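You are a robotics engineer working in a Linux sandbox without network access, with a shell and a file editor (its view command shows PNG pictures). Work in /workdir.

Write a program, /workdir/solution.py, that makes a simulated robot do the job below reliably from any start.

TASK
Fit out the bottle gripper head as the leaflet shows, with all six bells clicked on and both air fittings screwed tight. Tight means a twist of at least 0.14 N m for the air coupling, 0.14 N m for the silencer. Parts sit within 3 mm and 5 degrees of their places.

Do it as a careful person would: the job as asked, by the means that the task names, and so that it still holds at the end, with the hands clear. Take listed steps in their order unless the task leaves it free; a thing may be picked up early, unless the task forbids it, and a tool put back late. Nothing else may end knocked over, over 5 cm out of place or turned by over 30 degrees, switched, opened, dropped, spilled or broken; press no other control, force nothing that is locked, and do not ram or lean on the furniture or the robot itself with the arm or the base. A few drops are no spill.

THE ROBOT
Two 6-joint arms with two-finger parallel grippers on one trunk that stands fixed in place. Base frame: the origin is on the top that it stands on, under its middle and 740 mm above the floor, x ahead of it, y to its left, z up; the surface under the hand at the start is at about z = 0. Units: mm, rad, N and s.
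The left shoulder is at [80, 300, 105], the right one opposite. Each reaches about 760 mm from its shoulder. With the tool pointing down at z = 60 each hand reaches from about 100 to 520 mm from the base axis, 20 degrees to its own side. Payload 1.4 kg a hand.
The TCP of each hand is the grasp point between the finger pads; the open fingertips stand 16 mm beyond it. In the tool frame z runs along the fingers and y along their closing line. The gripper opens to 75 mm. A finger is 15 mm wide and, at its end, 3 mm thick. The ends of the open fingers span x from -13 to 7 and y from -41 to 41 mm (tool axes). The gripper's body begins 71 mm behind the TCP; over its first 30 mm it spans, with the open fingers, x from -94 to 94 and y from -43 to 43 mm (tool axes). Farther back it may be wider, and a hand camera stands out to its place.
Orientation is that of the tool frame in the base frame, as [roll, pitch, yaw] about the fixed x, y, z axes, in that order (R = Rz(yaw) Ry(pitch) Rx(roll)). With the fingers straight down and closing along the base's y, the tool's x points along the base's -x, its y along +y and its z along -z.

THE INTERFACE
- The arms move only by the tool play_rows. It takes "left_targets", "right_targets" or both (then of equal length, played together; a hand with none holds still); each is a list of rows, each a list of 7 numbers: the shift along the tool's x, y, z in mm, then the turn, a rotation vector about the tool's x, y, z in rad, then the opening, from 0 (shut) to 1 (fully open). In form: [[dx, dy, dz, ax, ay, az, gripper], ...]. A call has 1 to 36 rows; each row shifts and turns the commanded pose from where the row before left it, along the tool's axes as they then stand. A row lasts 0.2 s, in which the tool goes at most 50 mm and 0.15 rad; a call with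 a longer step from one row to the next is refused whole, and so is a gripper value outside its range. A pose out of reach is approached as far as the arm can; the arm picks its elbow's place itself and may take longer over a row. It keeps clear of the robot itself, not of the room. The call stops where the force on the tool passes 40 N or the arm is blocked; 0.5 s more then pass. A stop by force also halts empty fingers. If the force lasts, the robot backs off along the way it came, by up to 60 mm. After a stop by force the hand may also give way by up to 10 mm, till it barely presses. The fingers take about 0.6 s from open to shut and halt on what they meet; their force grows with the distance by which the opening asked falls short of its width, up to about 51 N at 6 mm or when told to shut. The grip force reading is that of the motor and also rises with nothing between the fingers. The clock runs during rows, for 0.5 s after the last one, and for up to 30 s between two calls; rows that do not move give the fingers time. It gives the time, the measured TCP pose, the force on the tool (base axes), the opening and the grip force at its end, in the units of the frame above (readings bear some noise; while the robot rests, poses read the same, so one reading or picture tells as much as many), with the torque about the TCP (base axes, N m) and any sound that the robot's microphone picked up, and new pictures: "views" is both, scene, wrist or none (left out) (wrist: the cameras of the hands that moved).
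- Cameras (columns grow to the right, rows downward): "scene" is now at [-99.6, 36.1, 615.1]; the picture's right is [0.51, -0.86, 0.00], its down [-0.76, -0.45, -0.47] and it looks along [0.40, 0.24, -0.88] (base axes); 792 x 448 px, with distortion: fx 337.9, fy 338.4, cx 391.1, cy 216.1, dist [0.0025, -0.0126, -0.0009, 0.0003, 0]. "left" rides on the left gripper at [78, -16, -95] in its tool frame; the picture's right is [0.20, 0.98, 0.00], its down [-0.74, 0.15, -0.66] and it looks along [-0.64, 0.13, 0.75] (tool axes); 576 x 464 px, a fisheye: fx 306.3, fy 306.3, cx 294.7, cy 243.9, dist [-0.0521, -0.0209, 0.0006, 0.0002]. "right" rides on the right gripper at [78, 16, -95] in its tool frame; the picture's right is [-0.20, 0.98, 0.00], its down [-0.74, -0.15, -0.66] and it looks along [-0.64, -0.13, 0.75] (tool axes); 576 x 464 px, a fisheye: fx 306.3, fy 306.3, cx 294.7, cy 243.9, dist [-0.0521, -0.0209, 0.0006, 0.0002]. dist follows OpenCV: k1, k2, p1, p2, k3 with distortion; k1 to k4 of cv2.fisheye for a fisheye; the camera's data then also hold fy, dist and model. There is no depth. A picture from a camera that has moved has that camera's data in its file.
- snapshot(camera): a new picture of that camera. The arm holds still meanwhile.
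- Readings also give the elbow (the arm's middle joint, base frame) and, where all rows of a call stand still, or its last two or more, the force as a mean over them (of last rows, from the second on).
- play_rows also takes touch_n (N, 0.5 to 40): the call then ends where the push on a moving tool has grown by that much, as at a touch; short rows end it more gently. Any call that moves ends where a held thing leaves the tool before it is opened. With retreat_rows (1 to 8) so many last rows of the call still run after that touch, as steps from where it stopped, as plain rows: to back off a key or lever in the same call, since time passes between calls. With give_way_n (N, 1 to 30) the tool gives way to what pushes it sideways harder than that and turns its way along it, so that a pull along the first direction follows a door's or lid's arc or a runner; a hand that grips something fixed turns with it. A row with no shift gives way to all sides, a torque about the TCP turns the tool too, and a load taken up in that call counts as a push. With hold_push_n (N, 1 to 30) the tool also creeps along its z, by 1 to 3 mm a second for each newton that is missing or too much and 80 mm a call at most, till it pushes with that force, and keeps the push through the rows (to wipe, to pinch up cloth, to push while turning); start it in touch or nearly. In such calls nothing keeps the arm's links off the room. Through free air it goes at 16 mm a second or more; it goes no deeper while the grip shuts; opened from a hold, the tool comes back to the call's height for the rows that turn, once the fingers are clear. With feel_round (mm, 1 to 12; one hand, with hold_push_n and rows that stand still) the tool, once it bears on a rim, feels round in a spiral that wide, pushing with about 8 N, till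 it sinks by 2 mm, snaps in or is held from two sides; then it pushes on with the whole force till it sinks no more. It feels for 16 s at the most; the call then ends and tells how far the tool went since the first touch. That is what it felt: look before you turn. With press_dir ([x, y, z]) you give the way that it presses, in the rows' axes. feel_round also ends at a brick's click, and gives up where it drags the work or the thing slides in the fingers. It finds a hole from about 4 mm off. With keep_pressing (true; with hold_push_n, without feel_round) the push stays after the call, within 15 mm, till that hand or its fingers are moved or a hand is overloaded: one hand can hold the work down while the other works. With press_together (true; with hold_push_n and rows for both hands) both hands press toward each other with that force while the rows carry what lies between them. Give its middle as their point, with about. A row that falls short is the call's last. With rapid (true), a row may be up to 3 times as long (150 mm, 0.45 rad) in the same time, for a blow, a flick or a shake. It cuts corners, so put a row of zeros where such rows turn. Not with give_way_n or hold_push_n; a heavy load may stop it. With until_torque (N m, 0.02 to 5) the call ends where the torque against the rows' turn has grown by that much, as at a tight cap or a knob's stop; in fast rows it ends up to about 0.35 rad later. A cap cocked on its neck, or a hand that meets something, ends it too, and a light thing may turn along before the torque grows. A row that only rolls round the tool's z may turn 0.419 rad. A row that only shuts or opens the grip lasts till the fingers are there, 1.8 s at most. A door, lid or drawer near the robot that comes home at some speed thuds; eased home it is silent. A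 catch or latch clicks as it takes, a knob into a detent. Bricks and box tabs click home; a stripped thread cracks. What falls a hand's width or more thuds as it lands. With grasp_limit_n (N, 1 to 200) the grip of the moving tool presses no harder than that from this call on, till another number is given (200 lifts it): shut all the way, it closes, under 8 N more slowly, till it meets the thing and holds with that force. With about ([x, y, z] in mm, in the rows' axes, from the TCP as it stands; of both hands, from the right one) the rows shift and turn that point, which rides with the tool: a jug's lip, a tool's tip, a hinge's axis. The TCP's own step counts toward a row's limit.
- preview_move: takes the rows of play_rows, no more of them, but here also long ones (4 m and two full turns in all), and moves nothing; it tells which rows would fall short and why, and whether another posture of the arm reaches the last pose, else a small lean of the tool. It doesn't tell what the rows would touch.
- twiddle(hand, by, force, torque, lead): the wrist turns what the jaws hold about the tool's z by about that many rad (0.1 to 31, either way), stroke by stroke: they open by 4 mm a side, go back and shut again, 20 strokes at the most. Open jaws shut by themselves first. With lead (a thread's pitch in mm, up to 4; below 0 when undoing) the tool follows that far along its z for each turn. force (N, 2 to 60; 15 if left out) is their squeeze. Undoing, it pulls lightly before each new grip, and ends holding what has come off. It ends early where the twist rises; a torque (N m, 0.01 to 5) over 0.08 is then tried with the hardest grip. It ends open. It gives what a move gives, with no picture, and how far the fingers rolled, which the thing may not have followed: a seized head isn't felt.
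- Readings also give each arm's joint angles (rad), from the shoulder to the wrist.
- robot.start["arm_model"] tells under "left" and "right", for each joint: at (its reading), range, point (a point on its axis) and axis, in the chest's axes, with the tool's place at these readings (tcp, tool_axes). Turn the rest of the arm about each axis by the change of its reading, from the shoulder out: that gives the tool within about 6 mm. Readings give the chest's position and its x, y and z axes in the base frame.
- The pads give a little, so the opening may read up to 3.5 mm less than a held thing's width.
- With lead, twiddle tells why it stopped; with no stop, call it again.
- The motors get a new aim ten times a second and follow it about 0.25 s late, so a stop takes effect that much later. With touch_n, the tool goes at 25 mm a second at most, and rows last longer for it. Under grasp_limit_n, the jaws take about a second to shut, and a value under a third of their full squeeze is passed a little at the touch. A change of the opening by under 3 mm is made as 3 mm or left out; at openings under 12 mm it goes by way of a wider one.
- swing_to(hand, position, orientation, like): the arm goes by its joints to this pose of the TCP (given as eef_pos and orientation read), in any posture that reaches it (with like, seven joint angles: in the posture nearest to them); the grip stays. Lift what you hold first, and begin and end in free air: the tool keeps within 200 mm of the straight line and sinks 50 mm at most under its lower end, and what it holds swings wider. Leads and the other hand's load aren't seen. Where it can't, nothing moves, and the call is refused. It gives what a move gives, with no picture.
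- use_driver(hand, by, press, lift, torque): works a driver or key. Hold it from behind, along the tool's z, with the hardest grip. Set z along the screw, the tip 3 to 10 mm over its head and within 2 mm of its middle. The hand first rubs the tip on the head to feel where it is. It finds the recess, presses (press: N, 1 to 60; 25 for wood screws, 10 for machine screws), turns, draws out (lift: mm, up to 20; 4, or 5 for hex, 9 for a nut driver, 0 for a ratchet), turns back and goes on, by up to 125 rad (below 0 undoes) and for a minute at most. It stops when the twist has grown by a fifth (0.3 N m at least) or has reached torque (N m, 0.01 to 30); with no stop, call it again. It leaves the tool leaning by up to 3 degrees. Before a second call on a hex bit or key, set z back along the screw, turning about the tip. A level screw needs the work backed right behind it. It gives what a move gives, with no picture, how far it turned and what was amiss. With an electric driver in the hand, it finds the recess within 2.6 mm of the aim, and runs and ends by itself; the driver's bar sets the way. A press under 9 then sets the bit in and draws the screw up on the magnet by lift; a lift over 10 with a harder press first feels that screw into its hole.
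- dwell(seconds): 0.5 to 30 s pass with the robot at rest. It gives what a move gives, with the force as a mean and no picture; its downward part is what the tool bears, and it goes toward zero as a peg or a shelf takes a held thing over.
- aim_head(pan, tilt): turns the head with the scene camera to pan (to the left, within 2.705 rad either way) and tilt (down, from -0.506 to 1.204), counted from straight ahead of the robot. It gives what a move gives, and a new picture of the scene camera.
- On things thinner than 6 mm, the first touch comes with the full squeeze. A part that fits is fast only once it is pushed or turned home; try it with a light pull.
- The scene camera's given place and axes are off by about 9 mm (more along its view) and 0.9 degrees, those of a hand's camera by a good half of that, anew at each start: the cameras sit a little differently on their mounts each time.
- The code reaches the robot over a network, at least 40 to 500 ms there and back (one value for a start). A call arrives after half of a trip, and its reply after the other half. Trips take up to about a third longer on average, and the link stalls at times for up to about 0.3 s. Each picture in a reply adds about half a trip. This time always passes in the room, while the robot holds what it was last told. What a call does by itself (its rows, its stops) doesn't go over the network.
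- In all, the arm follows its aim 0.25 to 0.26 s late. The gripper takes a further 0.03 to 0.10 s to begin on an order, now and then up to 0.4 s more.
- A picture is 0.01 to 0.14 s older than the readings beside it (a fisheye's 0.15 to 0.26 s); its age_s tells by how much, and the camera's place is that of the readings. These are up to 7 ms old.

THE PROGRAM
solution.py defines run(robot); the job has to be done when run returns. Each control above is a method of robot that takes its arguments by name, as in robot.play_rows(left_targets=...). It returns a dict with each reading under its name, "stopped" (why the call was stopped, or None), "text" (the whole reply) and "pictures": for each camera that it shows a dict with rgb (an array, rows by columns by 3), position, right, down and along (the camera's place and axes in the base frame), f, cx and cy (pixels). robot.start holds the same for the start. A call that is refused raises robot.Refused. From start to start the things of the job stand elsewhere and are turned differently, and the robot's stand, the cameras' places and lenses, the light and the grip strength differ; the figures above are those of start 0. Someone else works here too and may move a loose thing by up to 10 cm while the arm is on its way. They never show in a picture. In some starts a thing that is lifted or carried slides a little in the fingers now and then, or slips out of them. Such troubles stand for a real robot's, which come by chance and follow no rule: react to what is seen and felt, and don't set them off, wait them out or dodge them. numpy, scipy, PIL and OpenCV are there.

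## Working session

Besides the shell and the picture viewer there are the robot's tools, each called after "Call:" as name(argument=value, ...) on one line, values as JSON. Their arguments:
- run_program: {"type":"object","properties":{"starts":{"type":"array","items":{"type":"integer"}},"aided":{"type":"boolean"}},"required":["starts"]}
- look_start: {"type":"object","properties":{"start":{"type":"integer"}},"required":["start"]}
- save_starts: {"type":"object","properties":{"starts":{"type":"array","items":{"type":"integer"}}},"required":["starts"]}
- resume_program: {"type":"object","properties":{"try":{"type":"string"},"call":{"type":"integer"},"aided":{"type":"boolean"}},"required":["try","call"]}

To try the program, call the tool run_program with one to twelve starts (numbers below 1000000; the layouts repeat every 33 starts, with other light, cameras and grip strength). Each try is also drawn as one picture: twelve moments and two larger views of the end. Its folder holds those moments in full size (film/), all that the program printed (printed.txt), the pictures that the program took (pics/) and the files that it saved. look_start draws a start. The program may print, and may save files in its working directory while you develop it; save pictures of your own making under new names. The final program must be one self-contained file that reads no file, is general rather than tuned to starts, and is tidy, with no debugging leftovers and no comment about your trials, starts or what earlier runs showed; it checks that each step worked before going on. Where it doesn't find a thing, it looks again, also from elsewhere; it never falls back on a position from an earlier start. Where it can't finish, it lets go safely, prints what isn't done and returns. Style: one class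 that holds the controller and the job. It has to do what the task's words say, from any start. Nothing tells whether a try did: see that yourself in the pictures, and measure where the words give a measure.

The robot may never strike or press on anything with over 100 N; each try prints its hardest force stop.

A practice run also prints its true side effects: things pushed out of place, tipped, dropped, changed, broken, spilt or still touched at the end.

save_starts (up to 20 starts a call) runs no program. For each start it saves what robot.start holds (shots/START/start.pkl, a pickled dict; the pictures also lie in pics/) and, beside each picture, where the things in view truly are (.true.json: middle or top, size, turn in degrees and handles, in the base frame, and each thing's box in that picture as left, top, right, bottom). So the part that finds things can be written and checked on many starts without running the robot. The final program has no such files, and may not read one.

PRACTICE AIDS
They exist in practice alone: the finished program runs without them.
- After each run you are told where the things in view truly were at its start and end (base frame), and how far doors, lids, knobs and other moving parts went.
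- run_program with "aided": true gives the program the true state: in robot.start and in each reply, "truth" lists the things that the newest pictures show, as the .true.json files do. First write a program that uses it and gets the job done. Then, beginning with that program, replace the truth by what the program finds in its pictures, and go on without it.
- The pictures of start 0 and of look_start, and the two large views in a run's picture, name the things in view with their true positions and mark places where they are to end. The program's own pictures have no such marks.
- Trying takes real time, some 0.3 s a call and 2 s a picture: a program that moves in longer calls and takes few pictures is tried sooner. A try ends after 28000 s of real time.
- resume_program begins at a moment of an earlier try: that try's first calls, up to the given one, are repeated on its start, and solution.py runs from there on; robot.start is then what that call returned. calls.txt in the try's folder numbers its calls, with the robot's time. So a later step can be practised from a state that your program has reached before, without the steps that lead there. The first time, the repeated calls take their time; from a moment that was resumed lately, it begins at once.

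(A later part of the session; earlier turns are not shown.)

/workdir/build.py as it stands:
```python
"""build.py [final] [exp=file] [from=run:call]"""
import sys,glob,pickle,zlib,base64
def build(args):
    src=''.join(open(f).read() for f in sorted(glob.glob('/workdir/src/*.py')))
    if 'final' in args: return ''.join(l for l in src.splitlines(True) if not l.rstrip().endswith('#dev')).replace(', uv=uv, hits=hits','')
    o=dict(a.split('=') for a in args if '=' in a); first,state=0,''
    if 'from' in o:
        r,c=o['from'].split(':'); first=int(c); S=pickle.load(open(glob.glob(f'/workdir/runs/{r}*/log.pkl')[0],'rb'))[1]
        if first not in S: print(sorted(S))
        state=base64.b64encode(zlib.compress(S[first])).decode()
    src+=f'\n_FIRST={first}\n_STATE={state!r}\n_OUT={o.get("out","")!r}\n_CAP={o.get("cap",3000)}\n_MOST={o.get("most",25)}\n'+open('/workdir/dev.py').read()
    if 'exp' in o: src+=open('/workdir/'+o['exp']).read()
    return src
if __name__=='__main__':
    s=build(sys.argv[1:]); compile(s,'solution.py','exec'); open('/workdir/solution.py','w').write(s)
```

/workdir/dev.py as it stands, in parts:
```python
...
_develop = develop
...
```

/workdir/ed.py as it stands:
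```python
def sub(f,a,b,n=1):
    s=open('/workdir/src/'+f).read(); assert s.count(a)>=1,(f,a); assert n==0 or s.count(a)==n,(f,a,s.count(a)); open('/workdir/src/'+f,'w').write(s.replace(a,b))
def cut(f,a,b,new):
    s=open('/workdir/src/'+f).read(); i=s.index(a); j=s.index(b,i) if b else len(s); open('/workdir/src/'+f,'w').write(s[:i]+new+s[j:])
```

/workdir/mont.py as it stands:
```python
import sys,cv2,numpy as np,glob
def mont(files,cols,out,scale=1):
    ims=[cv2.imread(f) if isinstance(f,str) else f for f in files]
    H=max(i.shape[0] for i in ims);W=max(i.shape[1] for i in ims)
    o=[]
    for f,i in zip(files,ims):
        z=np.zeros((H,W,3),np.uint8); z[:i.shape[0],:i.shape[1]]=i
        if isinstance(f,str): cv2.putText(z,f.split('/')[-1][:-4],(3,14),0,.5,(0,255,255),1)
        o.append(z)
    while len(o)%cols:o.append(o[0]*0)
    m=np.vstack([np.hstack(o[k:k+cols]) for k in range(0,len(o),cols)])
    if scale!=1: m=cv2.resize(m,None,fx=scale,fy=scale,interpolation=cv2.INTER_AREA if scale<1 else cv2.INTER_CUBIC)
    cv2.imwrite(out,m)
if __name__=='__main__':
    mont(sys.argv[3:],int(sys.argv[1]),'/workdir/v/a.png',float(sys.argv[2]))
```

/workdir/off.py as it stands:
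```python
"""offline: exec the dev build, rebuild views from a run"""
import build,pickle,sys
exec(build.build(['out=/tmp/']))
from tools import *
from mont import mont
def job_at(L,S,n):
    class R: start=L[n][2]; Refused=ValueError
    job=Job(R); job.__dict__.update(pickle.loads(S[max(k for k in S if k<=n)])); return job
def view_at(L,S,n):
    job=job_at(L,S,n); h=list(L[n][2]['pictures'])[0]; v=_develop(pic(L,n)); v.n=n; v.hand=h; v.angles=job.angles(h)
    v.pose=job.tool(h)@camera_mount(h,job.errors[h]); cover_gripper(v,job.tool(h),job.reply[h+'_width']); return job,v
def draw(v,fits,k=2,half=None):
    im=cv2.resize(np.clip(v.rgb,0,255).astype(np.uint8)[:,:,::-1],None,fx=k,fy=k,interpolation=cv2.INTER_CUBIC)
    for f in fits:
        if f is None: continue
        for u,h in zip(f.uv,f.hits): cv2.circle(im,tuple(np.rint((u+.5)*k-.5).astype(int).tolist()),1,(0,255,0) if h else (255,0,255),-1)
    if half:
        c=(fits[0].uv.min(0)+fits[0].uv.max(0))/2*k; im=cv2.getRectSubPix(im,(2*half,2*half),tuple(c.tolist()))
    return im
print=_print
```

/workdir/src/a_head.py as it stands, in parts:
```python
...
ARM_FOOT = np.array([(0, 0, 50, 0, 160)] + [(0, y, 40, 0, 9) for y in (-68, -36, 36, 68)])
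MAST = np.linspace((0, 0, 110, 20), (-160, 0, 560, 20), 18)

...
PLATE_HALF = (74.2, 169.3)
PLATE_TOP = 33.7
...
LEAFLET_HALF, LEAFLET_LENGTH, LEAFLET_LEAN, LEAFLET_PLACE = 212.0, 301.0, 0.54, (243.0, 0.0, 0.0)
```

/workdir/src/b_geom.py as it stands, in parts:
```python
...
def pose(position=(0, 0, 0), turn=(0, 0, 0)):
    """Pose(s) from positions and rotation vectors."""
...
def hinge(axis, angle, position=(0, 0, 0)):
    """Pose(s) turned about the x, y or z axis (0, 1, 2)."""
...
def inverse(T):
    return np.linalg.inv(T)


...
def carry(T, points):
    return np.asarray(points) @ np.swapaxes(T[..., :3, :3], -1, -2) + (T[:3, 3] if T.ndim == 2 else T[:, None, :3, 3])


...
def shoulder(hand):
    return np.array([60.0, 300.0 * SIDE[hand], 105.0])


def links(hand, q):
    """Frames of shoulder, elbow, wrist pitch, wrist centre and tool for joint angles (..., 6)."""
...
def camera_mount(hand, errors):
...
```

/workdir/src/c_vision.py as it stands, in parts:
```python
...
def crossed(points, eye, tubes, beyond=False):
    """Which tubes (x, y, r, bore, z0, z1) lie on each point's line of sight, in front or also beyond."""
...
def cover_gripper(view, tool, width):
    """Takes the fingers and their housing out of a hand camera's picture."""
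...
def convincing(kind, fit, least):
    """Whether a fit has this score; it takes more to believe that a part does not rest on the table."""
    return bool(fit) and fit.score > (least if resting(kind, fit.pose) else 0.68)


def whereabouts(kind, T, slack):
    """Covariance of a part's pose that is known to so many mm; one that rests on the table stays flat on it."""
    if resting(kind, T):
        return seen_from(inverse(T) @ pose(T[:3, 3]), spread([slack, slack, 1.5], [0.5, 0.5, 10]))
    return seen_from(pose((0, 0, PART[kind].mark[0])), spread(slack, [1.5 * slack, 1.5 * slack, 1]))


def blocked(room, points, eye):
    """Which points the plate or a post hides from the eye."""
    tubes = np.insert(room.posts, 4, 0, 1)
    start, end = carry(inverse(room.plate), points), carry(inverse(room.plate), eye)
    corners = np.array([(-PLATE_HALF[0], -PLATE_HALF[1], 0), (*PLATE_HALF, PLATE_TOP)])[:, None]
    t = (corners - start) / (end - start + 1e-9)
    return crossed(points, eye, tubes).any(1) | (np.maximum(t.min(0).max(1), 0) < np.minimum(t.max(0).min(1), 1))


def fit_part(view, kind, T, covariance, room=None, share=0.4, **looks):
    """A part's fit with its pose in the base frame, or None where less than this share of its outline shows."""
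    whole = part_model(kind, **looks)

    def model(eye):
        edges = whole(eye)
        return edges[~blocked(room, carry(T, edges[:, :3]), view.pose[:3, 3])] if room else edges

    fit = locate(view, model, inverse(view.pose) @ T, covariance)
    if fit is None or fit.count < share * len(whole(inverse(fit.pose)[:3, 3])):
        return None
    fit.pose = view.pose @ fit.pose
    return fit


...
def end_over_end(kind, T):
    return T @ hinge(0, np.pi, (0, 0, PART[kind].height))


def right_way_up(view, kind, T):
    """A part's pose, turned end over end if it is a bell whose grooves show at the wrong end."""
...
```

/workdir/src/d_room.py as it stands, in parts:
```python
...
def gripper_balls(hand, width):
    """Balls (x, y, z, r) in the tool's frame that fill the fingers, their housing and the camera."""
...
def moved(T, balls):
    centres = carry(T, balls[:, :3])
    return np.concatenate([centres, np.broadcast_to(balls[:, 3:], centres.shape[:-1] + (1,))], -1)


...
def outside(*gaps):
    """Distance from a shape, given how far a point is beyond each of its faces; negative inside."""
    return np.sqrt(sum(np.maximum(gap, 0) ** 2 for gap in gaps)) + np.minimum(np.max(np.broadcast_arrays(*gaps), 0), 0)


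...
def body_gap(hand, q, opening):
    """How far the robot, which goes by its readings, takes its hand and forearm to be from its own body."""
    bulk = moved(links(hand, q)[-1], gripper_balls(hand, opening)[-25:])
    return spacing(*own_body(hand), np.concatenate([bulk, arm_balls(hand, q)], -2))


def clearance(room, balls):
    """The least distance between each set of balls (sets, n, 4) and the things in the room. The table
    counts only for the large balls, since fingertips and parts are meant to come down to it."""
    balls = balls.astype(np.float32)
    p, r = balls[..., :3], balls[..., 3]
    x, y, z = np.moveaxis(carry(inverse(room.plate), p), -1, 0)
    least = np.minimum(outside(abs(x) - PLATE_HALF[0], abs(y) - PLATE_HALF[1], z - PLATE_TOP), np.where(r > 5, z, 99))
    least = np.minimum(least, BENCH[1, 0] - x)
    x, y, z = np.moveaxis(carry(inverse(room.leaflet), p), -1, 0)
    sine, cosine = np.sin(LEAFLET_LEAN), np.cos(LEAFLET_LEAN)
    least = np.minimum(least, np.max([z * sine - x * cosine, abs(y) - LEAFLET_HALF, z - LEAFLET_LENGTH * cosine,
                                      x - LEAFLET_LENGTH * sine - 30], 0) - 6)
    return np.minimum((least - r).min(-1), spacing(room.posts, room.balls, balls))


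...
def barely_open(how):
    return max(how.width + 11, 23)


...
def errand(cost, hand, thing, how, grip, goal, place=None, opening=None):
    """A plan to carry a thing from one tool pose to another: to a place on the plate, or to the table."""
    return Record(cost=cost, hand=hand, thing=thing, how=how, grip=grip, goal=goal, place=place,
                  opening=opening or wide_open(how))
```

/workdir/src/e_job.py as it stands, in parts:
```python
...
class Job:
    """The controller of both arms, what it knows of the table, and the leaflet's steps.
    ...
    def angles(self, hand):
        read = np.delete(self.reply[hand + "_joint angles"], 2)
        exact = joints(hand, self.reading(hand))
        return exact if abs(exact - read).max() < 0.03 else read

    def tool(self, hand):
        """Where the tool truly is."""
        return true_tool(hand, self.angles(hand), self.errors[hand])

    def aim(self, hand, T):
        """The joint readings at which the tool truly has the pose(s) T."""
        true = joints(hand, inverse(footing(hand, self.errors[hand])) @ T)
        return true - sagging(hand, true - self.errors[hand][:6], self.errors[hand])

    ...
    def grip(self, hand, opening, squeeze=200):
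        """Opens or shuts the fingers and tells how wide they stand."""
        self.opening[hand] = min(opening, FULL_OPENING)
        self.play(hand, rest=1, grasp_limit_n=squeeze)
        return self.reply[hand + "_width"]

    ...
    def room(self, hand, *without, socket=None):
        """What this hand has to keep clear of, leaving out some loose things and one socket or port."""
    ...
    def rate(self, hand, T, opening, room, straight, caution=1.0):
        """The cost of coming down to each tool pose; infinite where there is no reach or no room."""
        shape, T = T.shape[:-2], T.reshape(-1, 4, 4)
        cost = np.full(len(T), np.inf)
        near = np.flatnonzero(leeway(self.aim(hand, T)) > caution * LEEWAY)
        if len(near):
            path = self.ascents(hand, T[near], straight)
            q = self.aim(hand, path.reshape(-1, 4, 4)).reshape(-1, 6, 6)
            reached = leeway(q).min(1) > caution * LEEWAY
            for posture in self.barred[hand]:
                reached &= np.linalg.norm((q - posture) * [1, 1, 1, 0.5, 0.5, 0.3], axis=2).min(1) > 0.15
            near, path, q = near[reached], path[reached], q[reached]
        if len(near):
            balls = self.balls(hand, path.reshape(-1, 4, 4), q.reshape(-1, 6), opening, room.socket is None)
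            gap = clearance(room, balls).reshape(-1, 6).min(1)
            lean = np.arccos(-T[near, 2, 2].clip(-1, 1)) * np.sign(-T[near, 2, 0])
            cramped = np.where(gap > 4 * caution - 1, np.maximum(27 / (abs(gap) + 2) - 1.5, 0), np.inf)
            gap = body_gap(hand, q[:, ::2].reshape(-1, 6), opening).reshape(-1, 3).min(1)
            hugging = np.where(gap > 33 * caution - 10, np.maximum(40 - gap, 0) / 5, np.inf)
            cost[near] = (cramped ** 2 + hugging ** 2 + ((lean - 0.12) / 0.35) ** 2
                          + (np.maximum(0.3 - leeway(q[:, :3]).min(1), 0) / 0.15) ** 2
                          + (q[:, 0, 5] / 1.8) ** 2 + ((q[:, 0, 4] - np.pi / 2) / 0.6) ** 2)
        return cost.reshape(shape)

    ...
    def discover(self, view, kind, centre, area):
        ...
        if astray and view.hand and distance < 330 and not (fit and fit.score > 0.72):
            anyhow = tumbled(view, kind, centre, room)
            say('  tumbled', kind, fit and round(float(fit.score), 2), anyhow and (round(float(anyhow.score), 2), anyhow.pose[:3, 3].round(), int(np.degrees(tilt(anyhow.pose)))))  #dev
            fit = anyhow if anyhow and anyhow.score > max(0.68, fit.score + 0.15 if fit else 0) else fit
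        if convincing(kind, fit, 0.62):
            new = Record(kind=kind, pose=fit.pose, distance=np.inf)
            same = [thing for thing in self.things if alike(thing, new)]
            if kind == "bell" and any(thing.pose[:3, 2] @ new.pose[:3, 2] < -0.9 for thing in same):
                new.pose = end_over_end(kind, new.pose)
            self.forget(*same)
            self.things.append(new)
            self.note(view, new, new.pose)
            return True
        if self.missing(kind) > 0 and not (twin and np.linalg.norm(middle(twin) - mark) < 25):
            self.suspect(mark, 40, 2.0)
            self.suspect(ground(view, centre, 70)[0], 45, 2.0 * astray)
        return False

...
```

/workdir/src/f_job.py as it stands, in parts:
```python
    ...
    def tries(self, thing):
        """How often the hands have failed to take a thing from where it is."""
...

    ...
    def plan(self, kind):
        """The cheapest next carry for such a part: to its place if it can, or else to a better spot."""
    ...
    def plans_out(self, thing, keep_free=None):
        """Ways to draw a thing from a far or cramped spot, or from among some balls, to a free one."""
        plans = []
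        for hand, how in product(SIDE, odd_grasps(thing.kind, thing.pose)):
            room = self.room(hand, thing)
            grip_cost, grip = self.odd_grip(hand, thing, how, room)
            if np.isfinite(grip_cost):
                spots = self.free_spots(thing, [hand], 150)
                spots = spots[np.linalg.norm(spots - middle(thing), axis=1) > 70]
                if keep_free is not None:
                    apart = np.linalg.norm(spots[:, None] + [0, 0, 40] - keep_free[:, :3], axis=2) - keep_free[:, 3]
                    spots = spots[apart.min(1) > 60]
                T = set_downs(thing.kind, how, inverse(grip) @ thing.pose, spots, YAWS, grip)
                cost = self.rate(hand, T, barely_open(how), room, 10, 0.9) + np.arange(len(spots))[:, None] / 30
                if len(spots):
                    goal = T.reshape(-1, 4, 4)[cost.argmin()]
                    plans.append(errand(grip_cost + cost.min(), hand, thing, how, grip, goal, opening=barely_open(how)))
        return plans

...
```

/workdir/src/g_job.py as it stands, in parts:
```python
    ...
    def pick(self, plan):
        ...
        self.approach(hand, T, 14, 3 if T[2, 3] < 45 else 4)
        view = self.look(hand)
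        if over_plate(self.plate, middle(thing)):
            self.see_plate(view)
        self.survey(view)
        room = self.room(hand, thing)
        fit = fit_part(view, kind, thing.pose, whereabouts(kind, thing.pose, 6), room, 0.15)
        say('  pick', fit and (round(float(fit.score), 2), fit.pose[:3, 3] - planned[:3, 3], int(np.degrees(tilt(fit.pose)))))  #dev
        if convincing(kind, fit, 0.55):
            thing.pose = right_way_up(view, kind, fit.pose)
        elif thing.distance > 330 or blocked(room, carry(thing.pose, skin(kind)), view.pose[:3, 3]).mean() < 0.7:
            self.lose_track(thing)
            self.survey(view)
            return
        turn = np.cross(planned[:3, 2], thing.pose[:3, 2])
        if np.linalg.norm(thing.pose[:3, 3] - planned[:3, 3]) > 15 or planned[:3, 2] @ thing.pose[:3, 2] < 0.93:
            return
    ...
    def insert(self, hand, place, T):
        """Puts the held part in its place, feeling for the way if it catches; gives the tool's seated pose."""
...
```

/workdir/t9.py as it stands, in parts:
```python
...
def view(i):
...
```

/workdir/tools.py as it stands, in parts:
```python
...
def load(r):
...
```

```bash
cd /workdir && cp -r src src_bak11 && cat /tmp/k4.py; cat > /tmp/e.py <<'E'
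from ed import *
sub('a_head.py','''MAST = np.linspace''','''FOOT_BOX = 36, 100, 56  # half sizes and top of the box round an arm's foot that the robot keeps its fingers out of
MAST = np.linspace''')
sub('d_room.py','''def clearance(room, balls):''','''def foot_gap(hand, q, opening):
    """Likewise, how far it takes its hand to be from the boxes round its arms' feet."""
    x, y, z, r = np.moveaxis(moved(links(hand, q)[-1], gripper_balls(hand, opening)), -1, 0)
    offsets = abs(x - shoulder("left")[0]), abs(abs(y) - shoulder("left")[1]), z
    return (outside(*[offset - size for offset, size in zip(offsets, FOOT_BOX)]) - r).min(-1)


def clearance(room, balls):''')
sub('e_job.py','''            cost[near] = (cramped ** 2 + hugging ** 2 +''','''            gap = foot_gap(hand, q[:, :4].reshape(-1, 6), opening).reshape(-1, 4).min(1)
            hugging += np.where(gap > 12 * caution, np.maximum(25 - gap, 0) / 4, np.inf)
            cost[near] = (cramped ** 2 + hugging ** 2 +''')
E
PYTHONPATH=. python3 /tmp/e.py
cat > /tmp/t.py <<'E'
exec(open('off.py').read())
L,S=pickle.load(open('runs/027_start106/log.pkl','rb'))
print(sorted(S)[-30:])
job=Job.__new__(Job); job.__dict__.update(pickle.loads(S[452])); job.reply=L[452][3]
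job.things=[t for t in job.things if t.kind!='bell' or t.pose[0,3]>0]
for k in range(8):
    p=job.plan('bell')
    if p is None: print(None); break
    q=job.aim(p.hand,p.grip)
    print(p.hand,round(p.cost,1),p.how.width,p.grip[:3,3].round(),p.grip[:3,0].round(2),p.grip[:3,2].round(2),p.place,foot_gap(p.hand,q[None],p.opening),body_gap(p.hand,q[None],p.opening))
    job.barred[p.hand].append(q)
E
python3 /tmp/t.py
```

```text
import os; os.chdir('/workdir'); import sys; sys.path.insert(0,'/workdir')
exec(open('p1.py').read().split("if __name__")[0])
for r in sys.argv[1:]:
    L,S=load(r); job=job_at(L,S,min(S)); job.working=None; print(r,*virtual(job),flush=True)
[58, 74, 95, 118, 134, 155, 175, 196, 217, 238, 260, 281, 302, 318, 339, 363, 386, 425, 450, 463, 478, 490, 503, 573, 606, 633, 660, 688, 717, 746]Traceback (most recent call last):
  File "/tmp/t.py", line 4, in <module>
    job=Job.__new__(Job); job.__dict__.update(pickle.loads(S[452])); job.reply=L[452][3]
                                                           ~^^^^^
KeyError: 452
```

```bash
cd /workdir && sed -i 's/S\[452\]/S[450]/; s/L\[452\]/L[450]/' /tmp/t.py && python3 /tmp/t.py
```

```text
[58, 74, 95, 118, 134, 155, 175, 196, 217, 238, 260, 281, 302, 318, 339, 363, 386, 425, 450, 463, 478, 490, 503, 573, 606, 633, 660, 688, 717, 746]
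right 18.5 53.0 [ 47. 139.  52.] [ 0.49 -0.5  -0.71] [-0.41  0.59 -0.7 ] None [14.27] [42.04]
left 18.0 53.0 [ 47. 140.  20.] [-0.59  0.75  0.28] [-0.18  0.22 -0.96] None [10.18] [41.19]
left 19.8 53.0 [ 45. 140.  50.] [-0.07  0.97  0.22] [-0.03  0.22 -0.98] None [24.98] [21.03]
left 15.2 53.0 [ 46. 141.  50.] [-0.56  0.82  0.15] [-0.09  0.12 -0.99] None [11.13] [42.23]
right 15.4 53.0 [ 43. 140.  49.] [-0.46 -0.79 -0.4 ] [ 0.14  0.38 -0.92] None [30.01] [25.87]
left 19.5 53.0 [ 48. 139.  45.] [-0.55  0.71  0.44] [-0.27  0.35 -0.9 ] None [11.52] [39.95]
right 22.8 53.0 [ 48. 138.  47.] [ 0.52 -0.26 -0.81] [-0.47  0.71 -0.53] None [20.43] [40.61]
left 19.3 53.0 [ 46. 142.  48.] [-0.64  0.77  0.03] [-0.02  0.02 -1.  ] None [8.54] [42.54]
```

```bash
cd /workdir && cat > /tmp/e.py <<'E'
from ed import *
sub('e_job.py','gap > 12 * caution, np','gap > 4 + 8 * caution, np')
cut('c_vision.py','def blocked(room, points, eye):','def fit_part(','''def behind_box(T, low, high, points, eye):
    """Which points a box with these corners in the frame T hides from the eye."""
    start, end = carry(inverse(T), points), carry(inverse(T), eye)
    t = (np.array([low, high])[:, None] - start) / (end - start + 1e-9)
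    return np.maximum(t.min(0).max(1), 0) < np.minimum(t.max(0).min(1), 1)


def blocked(room, points, eye):
    """Which points the plate, the leaflet or a post hides from the eye."""
    (x, y), half = PLATE_HALF, LEAFLET_HALF + 2
    return (crossed(points, eye, np.insert(room.posts, 4, 0, 1)).any(1)
            | behind_box(room.plate, (-x, -y, 0), (x, y, PLATE_TOP), points, eye)
            | behind_box(room.leaflet @ hinge(1, LEAFLET_LEAN), (0, -half, 0), (2, half, LEAFLET_LENGTH), points, eye))


''')
E
PYTHONPATH=. python3 /tmp/e.py; grep -n "def fit_part" -B12 src/c_vision.py | head -30; sed -n '/\[3[0-9][0-9]\]\|\[4[0-9][0-9]\]\|\[5[0-9][0-9]\]/p' runs/027_start107/say.txt | grep -v 'search\|over\|lower\|plate\|press\|eased\|held' | head -90
```

```text
399-    t = (np.array([low, high])[:, None] - start) / (end - start + 1e-9)
400-    return np.maximum(t.min(0).max(1), 0) < np.minimum(t.max(0).min(1), 1)
401-
402-
403-def blocked(room, points, eye):
404-    """Which points the plate, the leaflet or a post hides from the eye."""
405-    (x, y), half = PLATE_HALF, LEAFLET_HALF + 2
406-    return (crossed(points, eye, np.insert(room.posts, 4, 0, 1)).any(1)
407-            | behind_box(room.plate, (-x, -y, 0), (x, y, PLATE_TOP), points, eye)
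408-            | behind_box(room.leaflet @ hinge(1, LEAFLET_LEAN), (0, -half, 0), (2, half, LEAFLET_LENGTH), points, eye))
409-
410-
411:def fit_part(view, kind, T, covariance, room=None, share=0.4, **looks):
[302]   sits (0.8, array([ 0.21,  0.39,  0.02,  0.39, -0.01,  0.  ]))
[304] sleeve left cost -2.1 [134.  95.  -1.] 0 -> [-41.26   0.     0.  ] lean 9 w 5.0 t 631.6
[307]   pick (0.96, array([-0.16, -0.46,  0.82]), 0)
[310]   grip 4.7 54.4 [-0.47  0.07  0.59]
[324]   sits (0.73, array([ 0.08, -0.32, -0.3 , -0.05,  0.32,  0.  ]))
[326] sleeve right cost 12.0 [ 367. -226.   19.] 90 -> [219. -89.  27.] lean 38 w 37.5 t 671.2
[329]   pick (0.82, array([ 0.01, -0.53, -0.41]), 89)
[332]   grip 21.4 10.1 [-0.24 -0.27 -0.16]
[339]    down off [-0.1  0.5  2.4] [-0.   0.2 -0. ] F [-0.5, -0.1, 0.8] Mz -0.01 w 21.4 9.4  T
[343] sleeve left cost -1.9 [219. -88.   0.] 0 -> [-41.26  82.52   0.  ] lean 9 w 5.0 t 709.1
[346]   pick (0.9, array([0.59, 2.24, 1.02]), 0)
[349]   grip 4.3 53.8 [0.79 0.31 0.02]
[359] right_elbow: [49.8, -320.0, 369.0]
[359]    felt off [ 0.2 -3.9  2.1] [ 1.9  1.1 -0.3] F [-1.8, 2.7, 7.6] Mz 0.0 w 4.3 53.6  
[364]   sits (0.84, array([-0.43,  0.7 ,  1.94,  3.64,  2.44,  0.  ]))
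[370]    tamp off [-0.  -1.5  4.3] [-0.2 -0.2  0.2] F [-1.2, 0.1, 3.8] Mz -0.07 w 0.0 39.4  T
[373]   sits (0.78, array([-0.22,  0.39, -0.22,  0.42,  0.59,  0.  ]))
[373] bell left cost -7.9 [445. 458.  -2.] 0 -> [ 41.26 -82.52   0.  ] lean 9 w 53.0 t 778.8
[377]   pick (0.85, array([-1.19, -1.98,  2.78]), 0)
[377]   grooves [14.32  1.21]
[381]   grip 51.9 53.8 [-0.04  0.39 -0.03]
[386]   grooves [53.53  1.01]
[395]   sits (0.85, array([-0.67, -0.18,  0.36, -0.04,  0.16,  0.  ]))
[395] bell left cost -7.2 [448. 306.   1.] 0 -> [41.26  0.    0.  ] lean 9 w 53.0 t 814.0
[399]   pick (0.92, array([-0.36, -0.4 ,  0.04]), 0)
[399]   grooves [29.04  1.3 ]
[402]   grip 52.6 53.9 [ 0.67 -0.11  1.06]
[407]   grooves [46.83  1.47]
[417]   sits (0.83, array([-0.65, -0.34, -0.05, -0.26,  0.34, -0.  ]))
[417] bell left cost -7.1 [118. 639.  -1.] 0 -> [41.26 82.52  0.  ] lean 9 w 53.0 t 847.2
[421]   pick (0.87, array([-1.01, -1.21,  2.28]), 0)
[421]   grooves [6.8  1.03]
[424]   grip 52.6 53.8 [-1.17 -0.4   1.18]
[429]   grooves [41.3   1.71]
[438]   sits (0.83, array([-0.36, -0.15, -0.27, -0.1 ,  0.24,  0.  ]))
[438] bell left cost -6.1 [203. 459.  -1.] 0 -> [-41.26 -82.52   0.  ] lean 9 w 53.0 t 883.8
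[442]   pick (0.89, array([-0.13, -0.1 ,  1.09]), 0)
[442]   grooves [11.22  1.22]
[445]   grip 53.0 54.0 [-0.65 -0.51 -0.17]
[450]   grooves [50.69  1.12]
[459]   sits (0.95, array([-0.23,  0.1 ,  0.32,  0.06,  0.1 ,  0.  ]))
[459] bell left cost -2.8 [393. 687.  -0.] 0 -> [-41.26   0.     0.  ] lean 20 w 53.0 t 916.8
[463]   pick (0.94, array([-3.49, -0.39,  1.47]), 0)
[463]   grooves [16.93  1.5 ]
[467]   grip 53.0 54.1 [-1.8   0.38 -1.57]
[472]   grooves [43.98  1.28]
[481]   sits (0.9, array([-0.48, -0.22,  0.35, -0.1 ,  0.03, -0.  ]))
[481] bell left cost 5.7 [574. 586.  -0.] 0 -> [240. 603.  42.] lean 38 w 53.0 t 957.4
[485]   pick (0.95, array([-1.33, -0.6 ,  1.21]), 0)
[485]   grooves [10.65  1.72]
[489]   grip 51.9 54.0 [-0.7   0.68  0.79]
[499]   tumbled bell None (0.94, array([581., 539.,  28.]), 89)
[499] bell left cost 6.4 [581. 539.  28.] 89 -> [190. 629.  36.] lean 23 w 53.0 t 989.3
[502]   pick (0.43, array([ 0.85, -2.01, -0.74]), 89)
[502] bell left cost 6.8 [588. 488.  27.] 90 -> [180. 641.  36.] lean 25 w 53.0 t 998.7
[506]   pick (0.61, array([ 0.12, -0.75,  1.02]), 90)
[506]   grooves [ 1.25 32.31]
[506] bell left cost 6.0 [581. 537.  28.] 89 -> [191. 628.  35.] lean 24 w 53.0 t 1010.1
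[510]   pick (0.37, array([ 0.23,  1.21, -1.48]), 89)
[510] bell left cost 6.0 [588. 488.  27.] 89 -> [189. 630.  34.] lean 23 w 53.0 t 1021.1
[514]   pick (0.59, array([ 0.31, -1.06,  0.86]), 90)
[514]   grooves [ 1.88 26.65]
[514] bell left cost 6.8 [581. 537.  28.] 89 -> [180. 641.  36.] lean 24 w 53.0 t 1032.4
[518]   pick (0.48, array([-0.17, -0.23, -0.34]), 89)
[518] bell left cost 6.6 [588. 487.  27.] 90 -> [182. 640.  35.] lean 23 w 53.0 t 1044.0
[522]   pick (0.61, array([ 0.24, -0.7 ,  0.67]), 90)
[522]   grooves [ 1.57 27.15]
[522] bell left cost 6.1 [581. 536.  28.] 89 -> [190. 629.  35.] lean 23 w 53.0 t 1056.0
[526]   pick (0.44, array([ 0.11, -0.33, -0.02]), 89)
[526] bell left cost 6.6 [588. 487.  28.] 89 -> [189. 629.  36.] lean 24 w 53.0 t 1067.4
[530]   pick (0.54, array([-0.03,  0.18,  0.04]), 90)
[530] bell left cost 5.8 [588. 488.  27.] 90 -> [190. 630.  35.] lean 24 w 53.0 t 1079.3
[534]   pick (0.54, array([ 0.16, -0.44,  0.43]), 90)
[534] bell left cost 6.0 [588. 488.  27.] 90 -> [189. 630.  35.] lean 26 w 53.0 t 1092.0
[538]   pick (0.53, array([ 0.22, -0.86,  1.8 ]), 89)
[538] bell left cost 5.8 [588. 488.  28.] 89 -> [191. 629.  34.] lean 24 w 53.0 t 1103.7
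[542]   pick (0.55, array([ 0.  , -0.78, -0.15]), 89)
[542]   grooves [ 1.99 22.72]
[542] bell left cost 6.3 [581. 537.  28.] 90 -> [182. 640.  34.] lean 25 w 53.0 t 1116.0
[546]   pick (0.46, array([-0.18, -0.24, -0.12]), 89)
[546] bell left cost 6.1 [588. 487.  28.] 89 -> [189. 630.  35.] lean 23 w 53.0 t 1127.4
[550]   pick (0.54, array([ 0.4 , -0.07, -0.12]), 90)
[550] bell left cost 6.4 [588. 488.  27.] 89 -> [190. 630.  34.] lean 21 w 53.0 t 1140.1
[554]   pick (0.52, array([ 0.16, -0.65,  0.58]), 89)
[554] bell left cost 6.1 [588. 488.  27.] 89 -> [191. 629.  34.] lean 23 w 53.0 t 1152.0
[558]   pick (0.54, array([-0.31,  0.  ,  0.3 ]), 90)
[558] bell left cost 6.8 [588. 488.  27.] 90 -> [180. 641.  36.] lean 27 w 53.0 t 1163.9
[562]   pick (0.54, array([-0.18, -0.74,  1.53]), 89)
[562] bell left cost 6.5 [588. 488.  28.] 89 -> [190. 630.  35.] lean 22 w 53.0 t 1176.1
[566]   pick (0.5, array([ 0.84, -0.63, -0.1 ]), 89)
```

```bash
cd /workdir && cat > /tmp/e.py <<'E'
from ed import *
sub('g_job.py','if convincing(kind, fit, 0.55):','if convincing(kind, fit, 0.55 - 0.05 * min(self.tries(thing), 3)):')
sub('f_job.py','''                    plans.append(errand(grip_cost + cost.min(), hand, thing, how, grip, goal, opening=barely_open(how)))''','''                    plans.append(errand(grip_cost + cost.min(), hand, thing, how, grip, goal, opening=barely_open(how)))''')
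sub('e_job.py','''                new.pose = end_over_end(kind, new.pose)
''','''                new.pose = end_over_end(kind, new.pose)
            if astray and view.hand and distance < 330:
                new.pose = right_way_up(view, kind, new.pose)
''')
E
PYTHONPATH=. python3 /tmp/e.py; cat tools.py | head -30; cat > /tmp/t.py <<'E'
exec(open('off.py').read())
L,S=pickle.load(open('runs/027_start107/log.pkl','rb'))
import glob,json
from PIL import Image
ims=[]
for n in (502,506,510,514,530,566):
    job=Job.__new__(Job); job.__dict__.update(pickle.loads(S[max(k for k in S if k<n)])); job.reply=L[n][3]; job.working='left'
    h='left'; p=dict(L[n][3]['pictures'][h]); p['rgb']=np.array(Image.open(glob.glob(f'runs/027_start107/pics/{n:03d}_left*.png')[0]).convert('RGB')) if glob.glob(f'runs/027_start107/pics/{n:03d}_left*.png') else None
    if p['rgb'] is None: print(sorted(glob.glob('runs/027_start107/pics/*'))[-5:]); break
    v=_develop(p); v.n=n; v.hand=h; v.angles=job.angles(h); v.pose=job.tool(h)@camera_mount(h,job.errors[h]); cover_gripper(v,job.tool(h),job.reply[h+'_width'])
    th=[t for t in job.things if t.kind=='bell'][0]
    f=fit_part(v,'bell',th.pose,whereabouts('bell',th.pose,6),job.room(h,th),0.15)
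    print(n,f and (f.score,f.count)); ims.append(draw(v,[f],2,160))
cv2.imwrite('v/a.png',np.vstack([np.hstack(ims[:3]),np.hstack(ims[3:])]))
E
rm -f v/a.png; python3 /tmp/t.py
```

```text
import glob,pickle,cv2,numpy as np,os
def rundir(r): return (glob.glob(f'/workdir/runs/{r}') or glob.glob(f'/workdir/runs/{r}*'))[0]
def load(r):
    d=rundir(r); L,S=pickle.load(open(d+'/log.pkl','rb'))
    files=sorted(glob.glob(d+'/pics/*.png'),key=lambda f:int(os.path.basename(f).split('_')[0]))
    pics=[(n,c,p) for n,name,k,rep in L[1:] for c,p in rep['pictures'].items()]
    for (n,c,p),f in zip(pics[::-1],files[::-1]):
        assert c in f,(n,c,f); p['file']=f
    return {n:(name,k,rep) for n,name,k,rep in L},S
def pic(L,n):
    p=dict(list(L[n][2]['pictures'].values())[0]); p['rgb']=cv2.imread(p['file'])[:,:,::-1].copy(); return p
['runs/027_start107/pics/689_left.png', 'runs/027_start107/pics/693_left.json', 'runs/027_start107/pics/693_left.png', 'runs/027_start107/pics/697_left.json', 'runs/027_start107/pics/697_left.png']Traceback (most recent call last):
  File "/tmp/t.py", line 14, in <module>
    cv2.imwrite('v/a.png',np.vstack([np.hstack(ims[:3]),np.hstack(ims[3:])]))
                                     ~~~~~~~~~^^^^^^^^^
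    return _nx.concatenate(arrs, 1, dtype=dtype, casting=casting)
           ~~~~~~~~~~~~~~~^^^^^^^^^^^^^^^^^^^^^^^^^^^^^^^^^^^^^^^
ValueError: need at least one array to concatenate
```

```bash
cd /workdir && cat > /tmp/t.py <<'E'
exec(open('off.py').read())
L,S=load('027_start107')
ims=[]
for n in (502,506,510,514,530,566):
    job,v=view_at(L,S,n); h='left'
    th=[t for t in job.things if t.kind=='bell'][0]
    f=fit_part(v,'bell',th.pose,whereabouts('bell',th.pose,6),job.room(h,th),0.15)
    print(n,f and (f.score,f.count)); ims.append(draw(v,[f],2,160))
cv2.imwrite('v/a.png',np.vstack([np.hstack(ims[:3]),np.hstack(ims[3:])]))
E
rm -f v/a.png; python3 /tmp/t.py
```

```text
502 (np.float64(0.9746835443037974), 79)
506 (np.float64(0.9223300970873787), 103)
510 (np.float64(0.9459459459459459), 74)
514 (np.float64(0.9587628865979382), 97)
530 (np.float64(0.9487179487179487), 78)
566 (np.float64(0.9583333333333334), 72)
```

View /workdir/v/a.png

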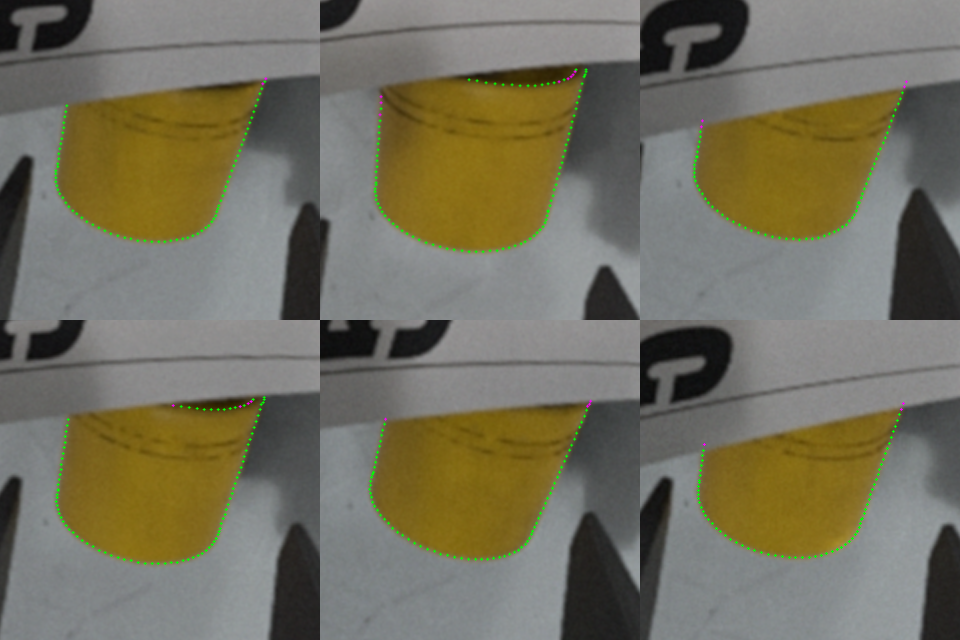

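```bash
cd /workdir && cat /tmp/lay.txt | tr '\n' ' '; (python3 /tmp/k4.py $(head -17 /tmp/lay.txt) > /tmp/r1.txt 2>&1 &) ; timeout 560 python3 /tmp/k4.py $(tail -n +18 /tmp/lay.txt) > /tmp/r2.txt 2>&1; cat /tmp/r1.txt /tmp/r2.txt | cut -c1-200; python3 build.py cap=2400 most=12
```

```text
023_start33 023_start34 023_start35 021_start3 021_start4 018_start5 018_start6 023_start40 018_start8 021_start9 021_start10 018_start12 021_start13 021_start14 021_start15 021_start16 022_start17 023_start51 023_start52 022_start20 023_start54 023_start55 022_start23 022_start25 022_start26 021_start27 023_start61 023_start62 022_start30 023_start64 023_start65
```

```bash
cd /workdir && cat /tmp/r1.txt /tmp/r2.txt; ps aux | grep k4 | head -3 | cut -c1-150; cat p1.py; wc /tmp/lay.txt
```

```text
agent    12828  0.0  0.0   4320  2664 ?        S    00:05   0:00 grep k4
import os; os.environ['OMP_NUM_THREADS']=os.environ['OPENBLAS_NUM_THREADS']='1'
exec(open('off.py').read())
import time
def virtual(job,verbose=False):
    out=[]; t=time.time(); n=0; slow=0
    for kind in PART:
        k=0
        while job.open_places(kind):
            t1=time.time(); p=job.plan(kind); slow=max(slow,time.time()-t1); k+=1; n+=1
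            if p is None or k>12:
                out.append(f'STUCK {kind} {[t.pose[:3,3].round().tolist() for t in job.things if t.kind==kind]}'); 
                job.things=[t for t in job.things if t.kind!=kind]
                if kind in LAYERS: job.stages=[LAYERS.index(kind)+1]*6
                else: job.fitted.append(kind)
                break
            job.working=p.hand; th=p.thing; job.things=[t for t in job.things if t is not th]
            lean=int(np.degrees(np.arccos(-p.grip[2,2])))
            if p.place is None:
                rest=p.goal@inverse(p.grip)@th.pose
                if tilt(rest)<.7: rest=pose(rest[:3,3]*[1,1,0])
                job.things.append(Record(kind=th.kind,pose=rest,distance=300))
                if verbose or th.kind in LAYERS or p.cost>30: out.append(f'{th.kind[:2]}{p.hand[0]}{th.pose[:2,3].astype(int).tolist()}>{rest[:2,3].astype(int).tolist()}{"" if standing(rest) else "ly"} l{lean} c{p.cost:.0f}')
            else:
                if kind in PORTS: job.fitted.append(kind)
                else: job.stages[[s is p.place for s in SOCKETS].index(True)]+=1
                if verbose or p.cost>12: out.append(f'{kind[:2]}{p.hand[0]}{th.pose[:2,3].astype(int).tolist()} l{lean} c{p.cost:.0f}')
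    return n,round(time.time()-t),round(slow,1),'; '.join(out)
if __name__=='__main__':
  for s in sys.argv[1:]:
    L,S=load(f'015_start{s}'); job=job_at(L,S,max(L)); print(s,*virtual(job),flush=True)
  0  31 365 /tmp/lay.txt
```

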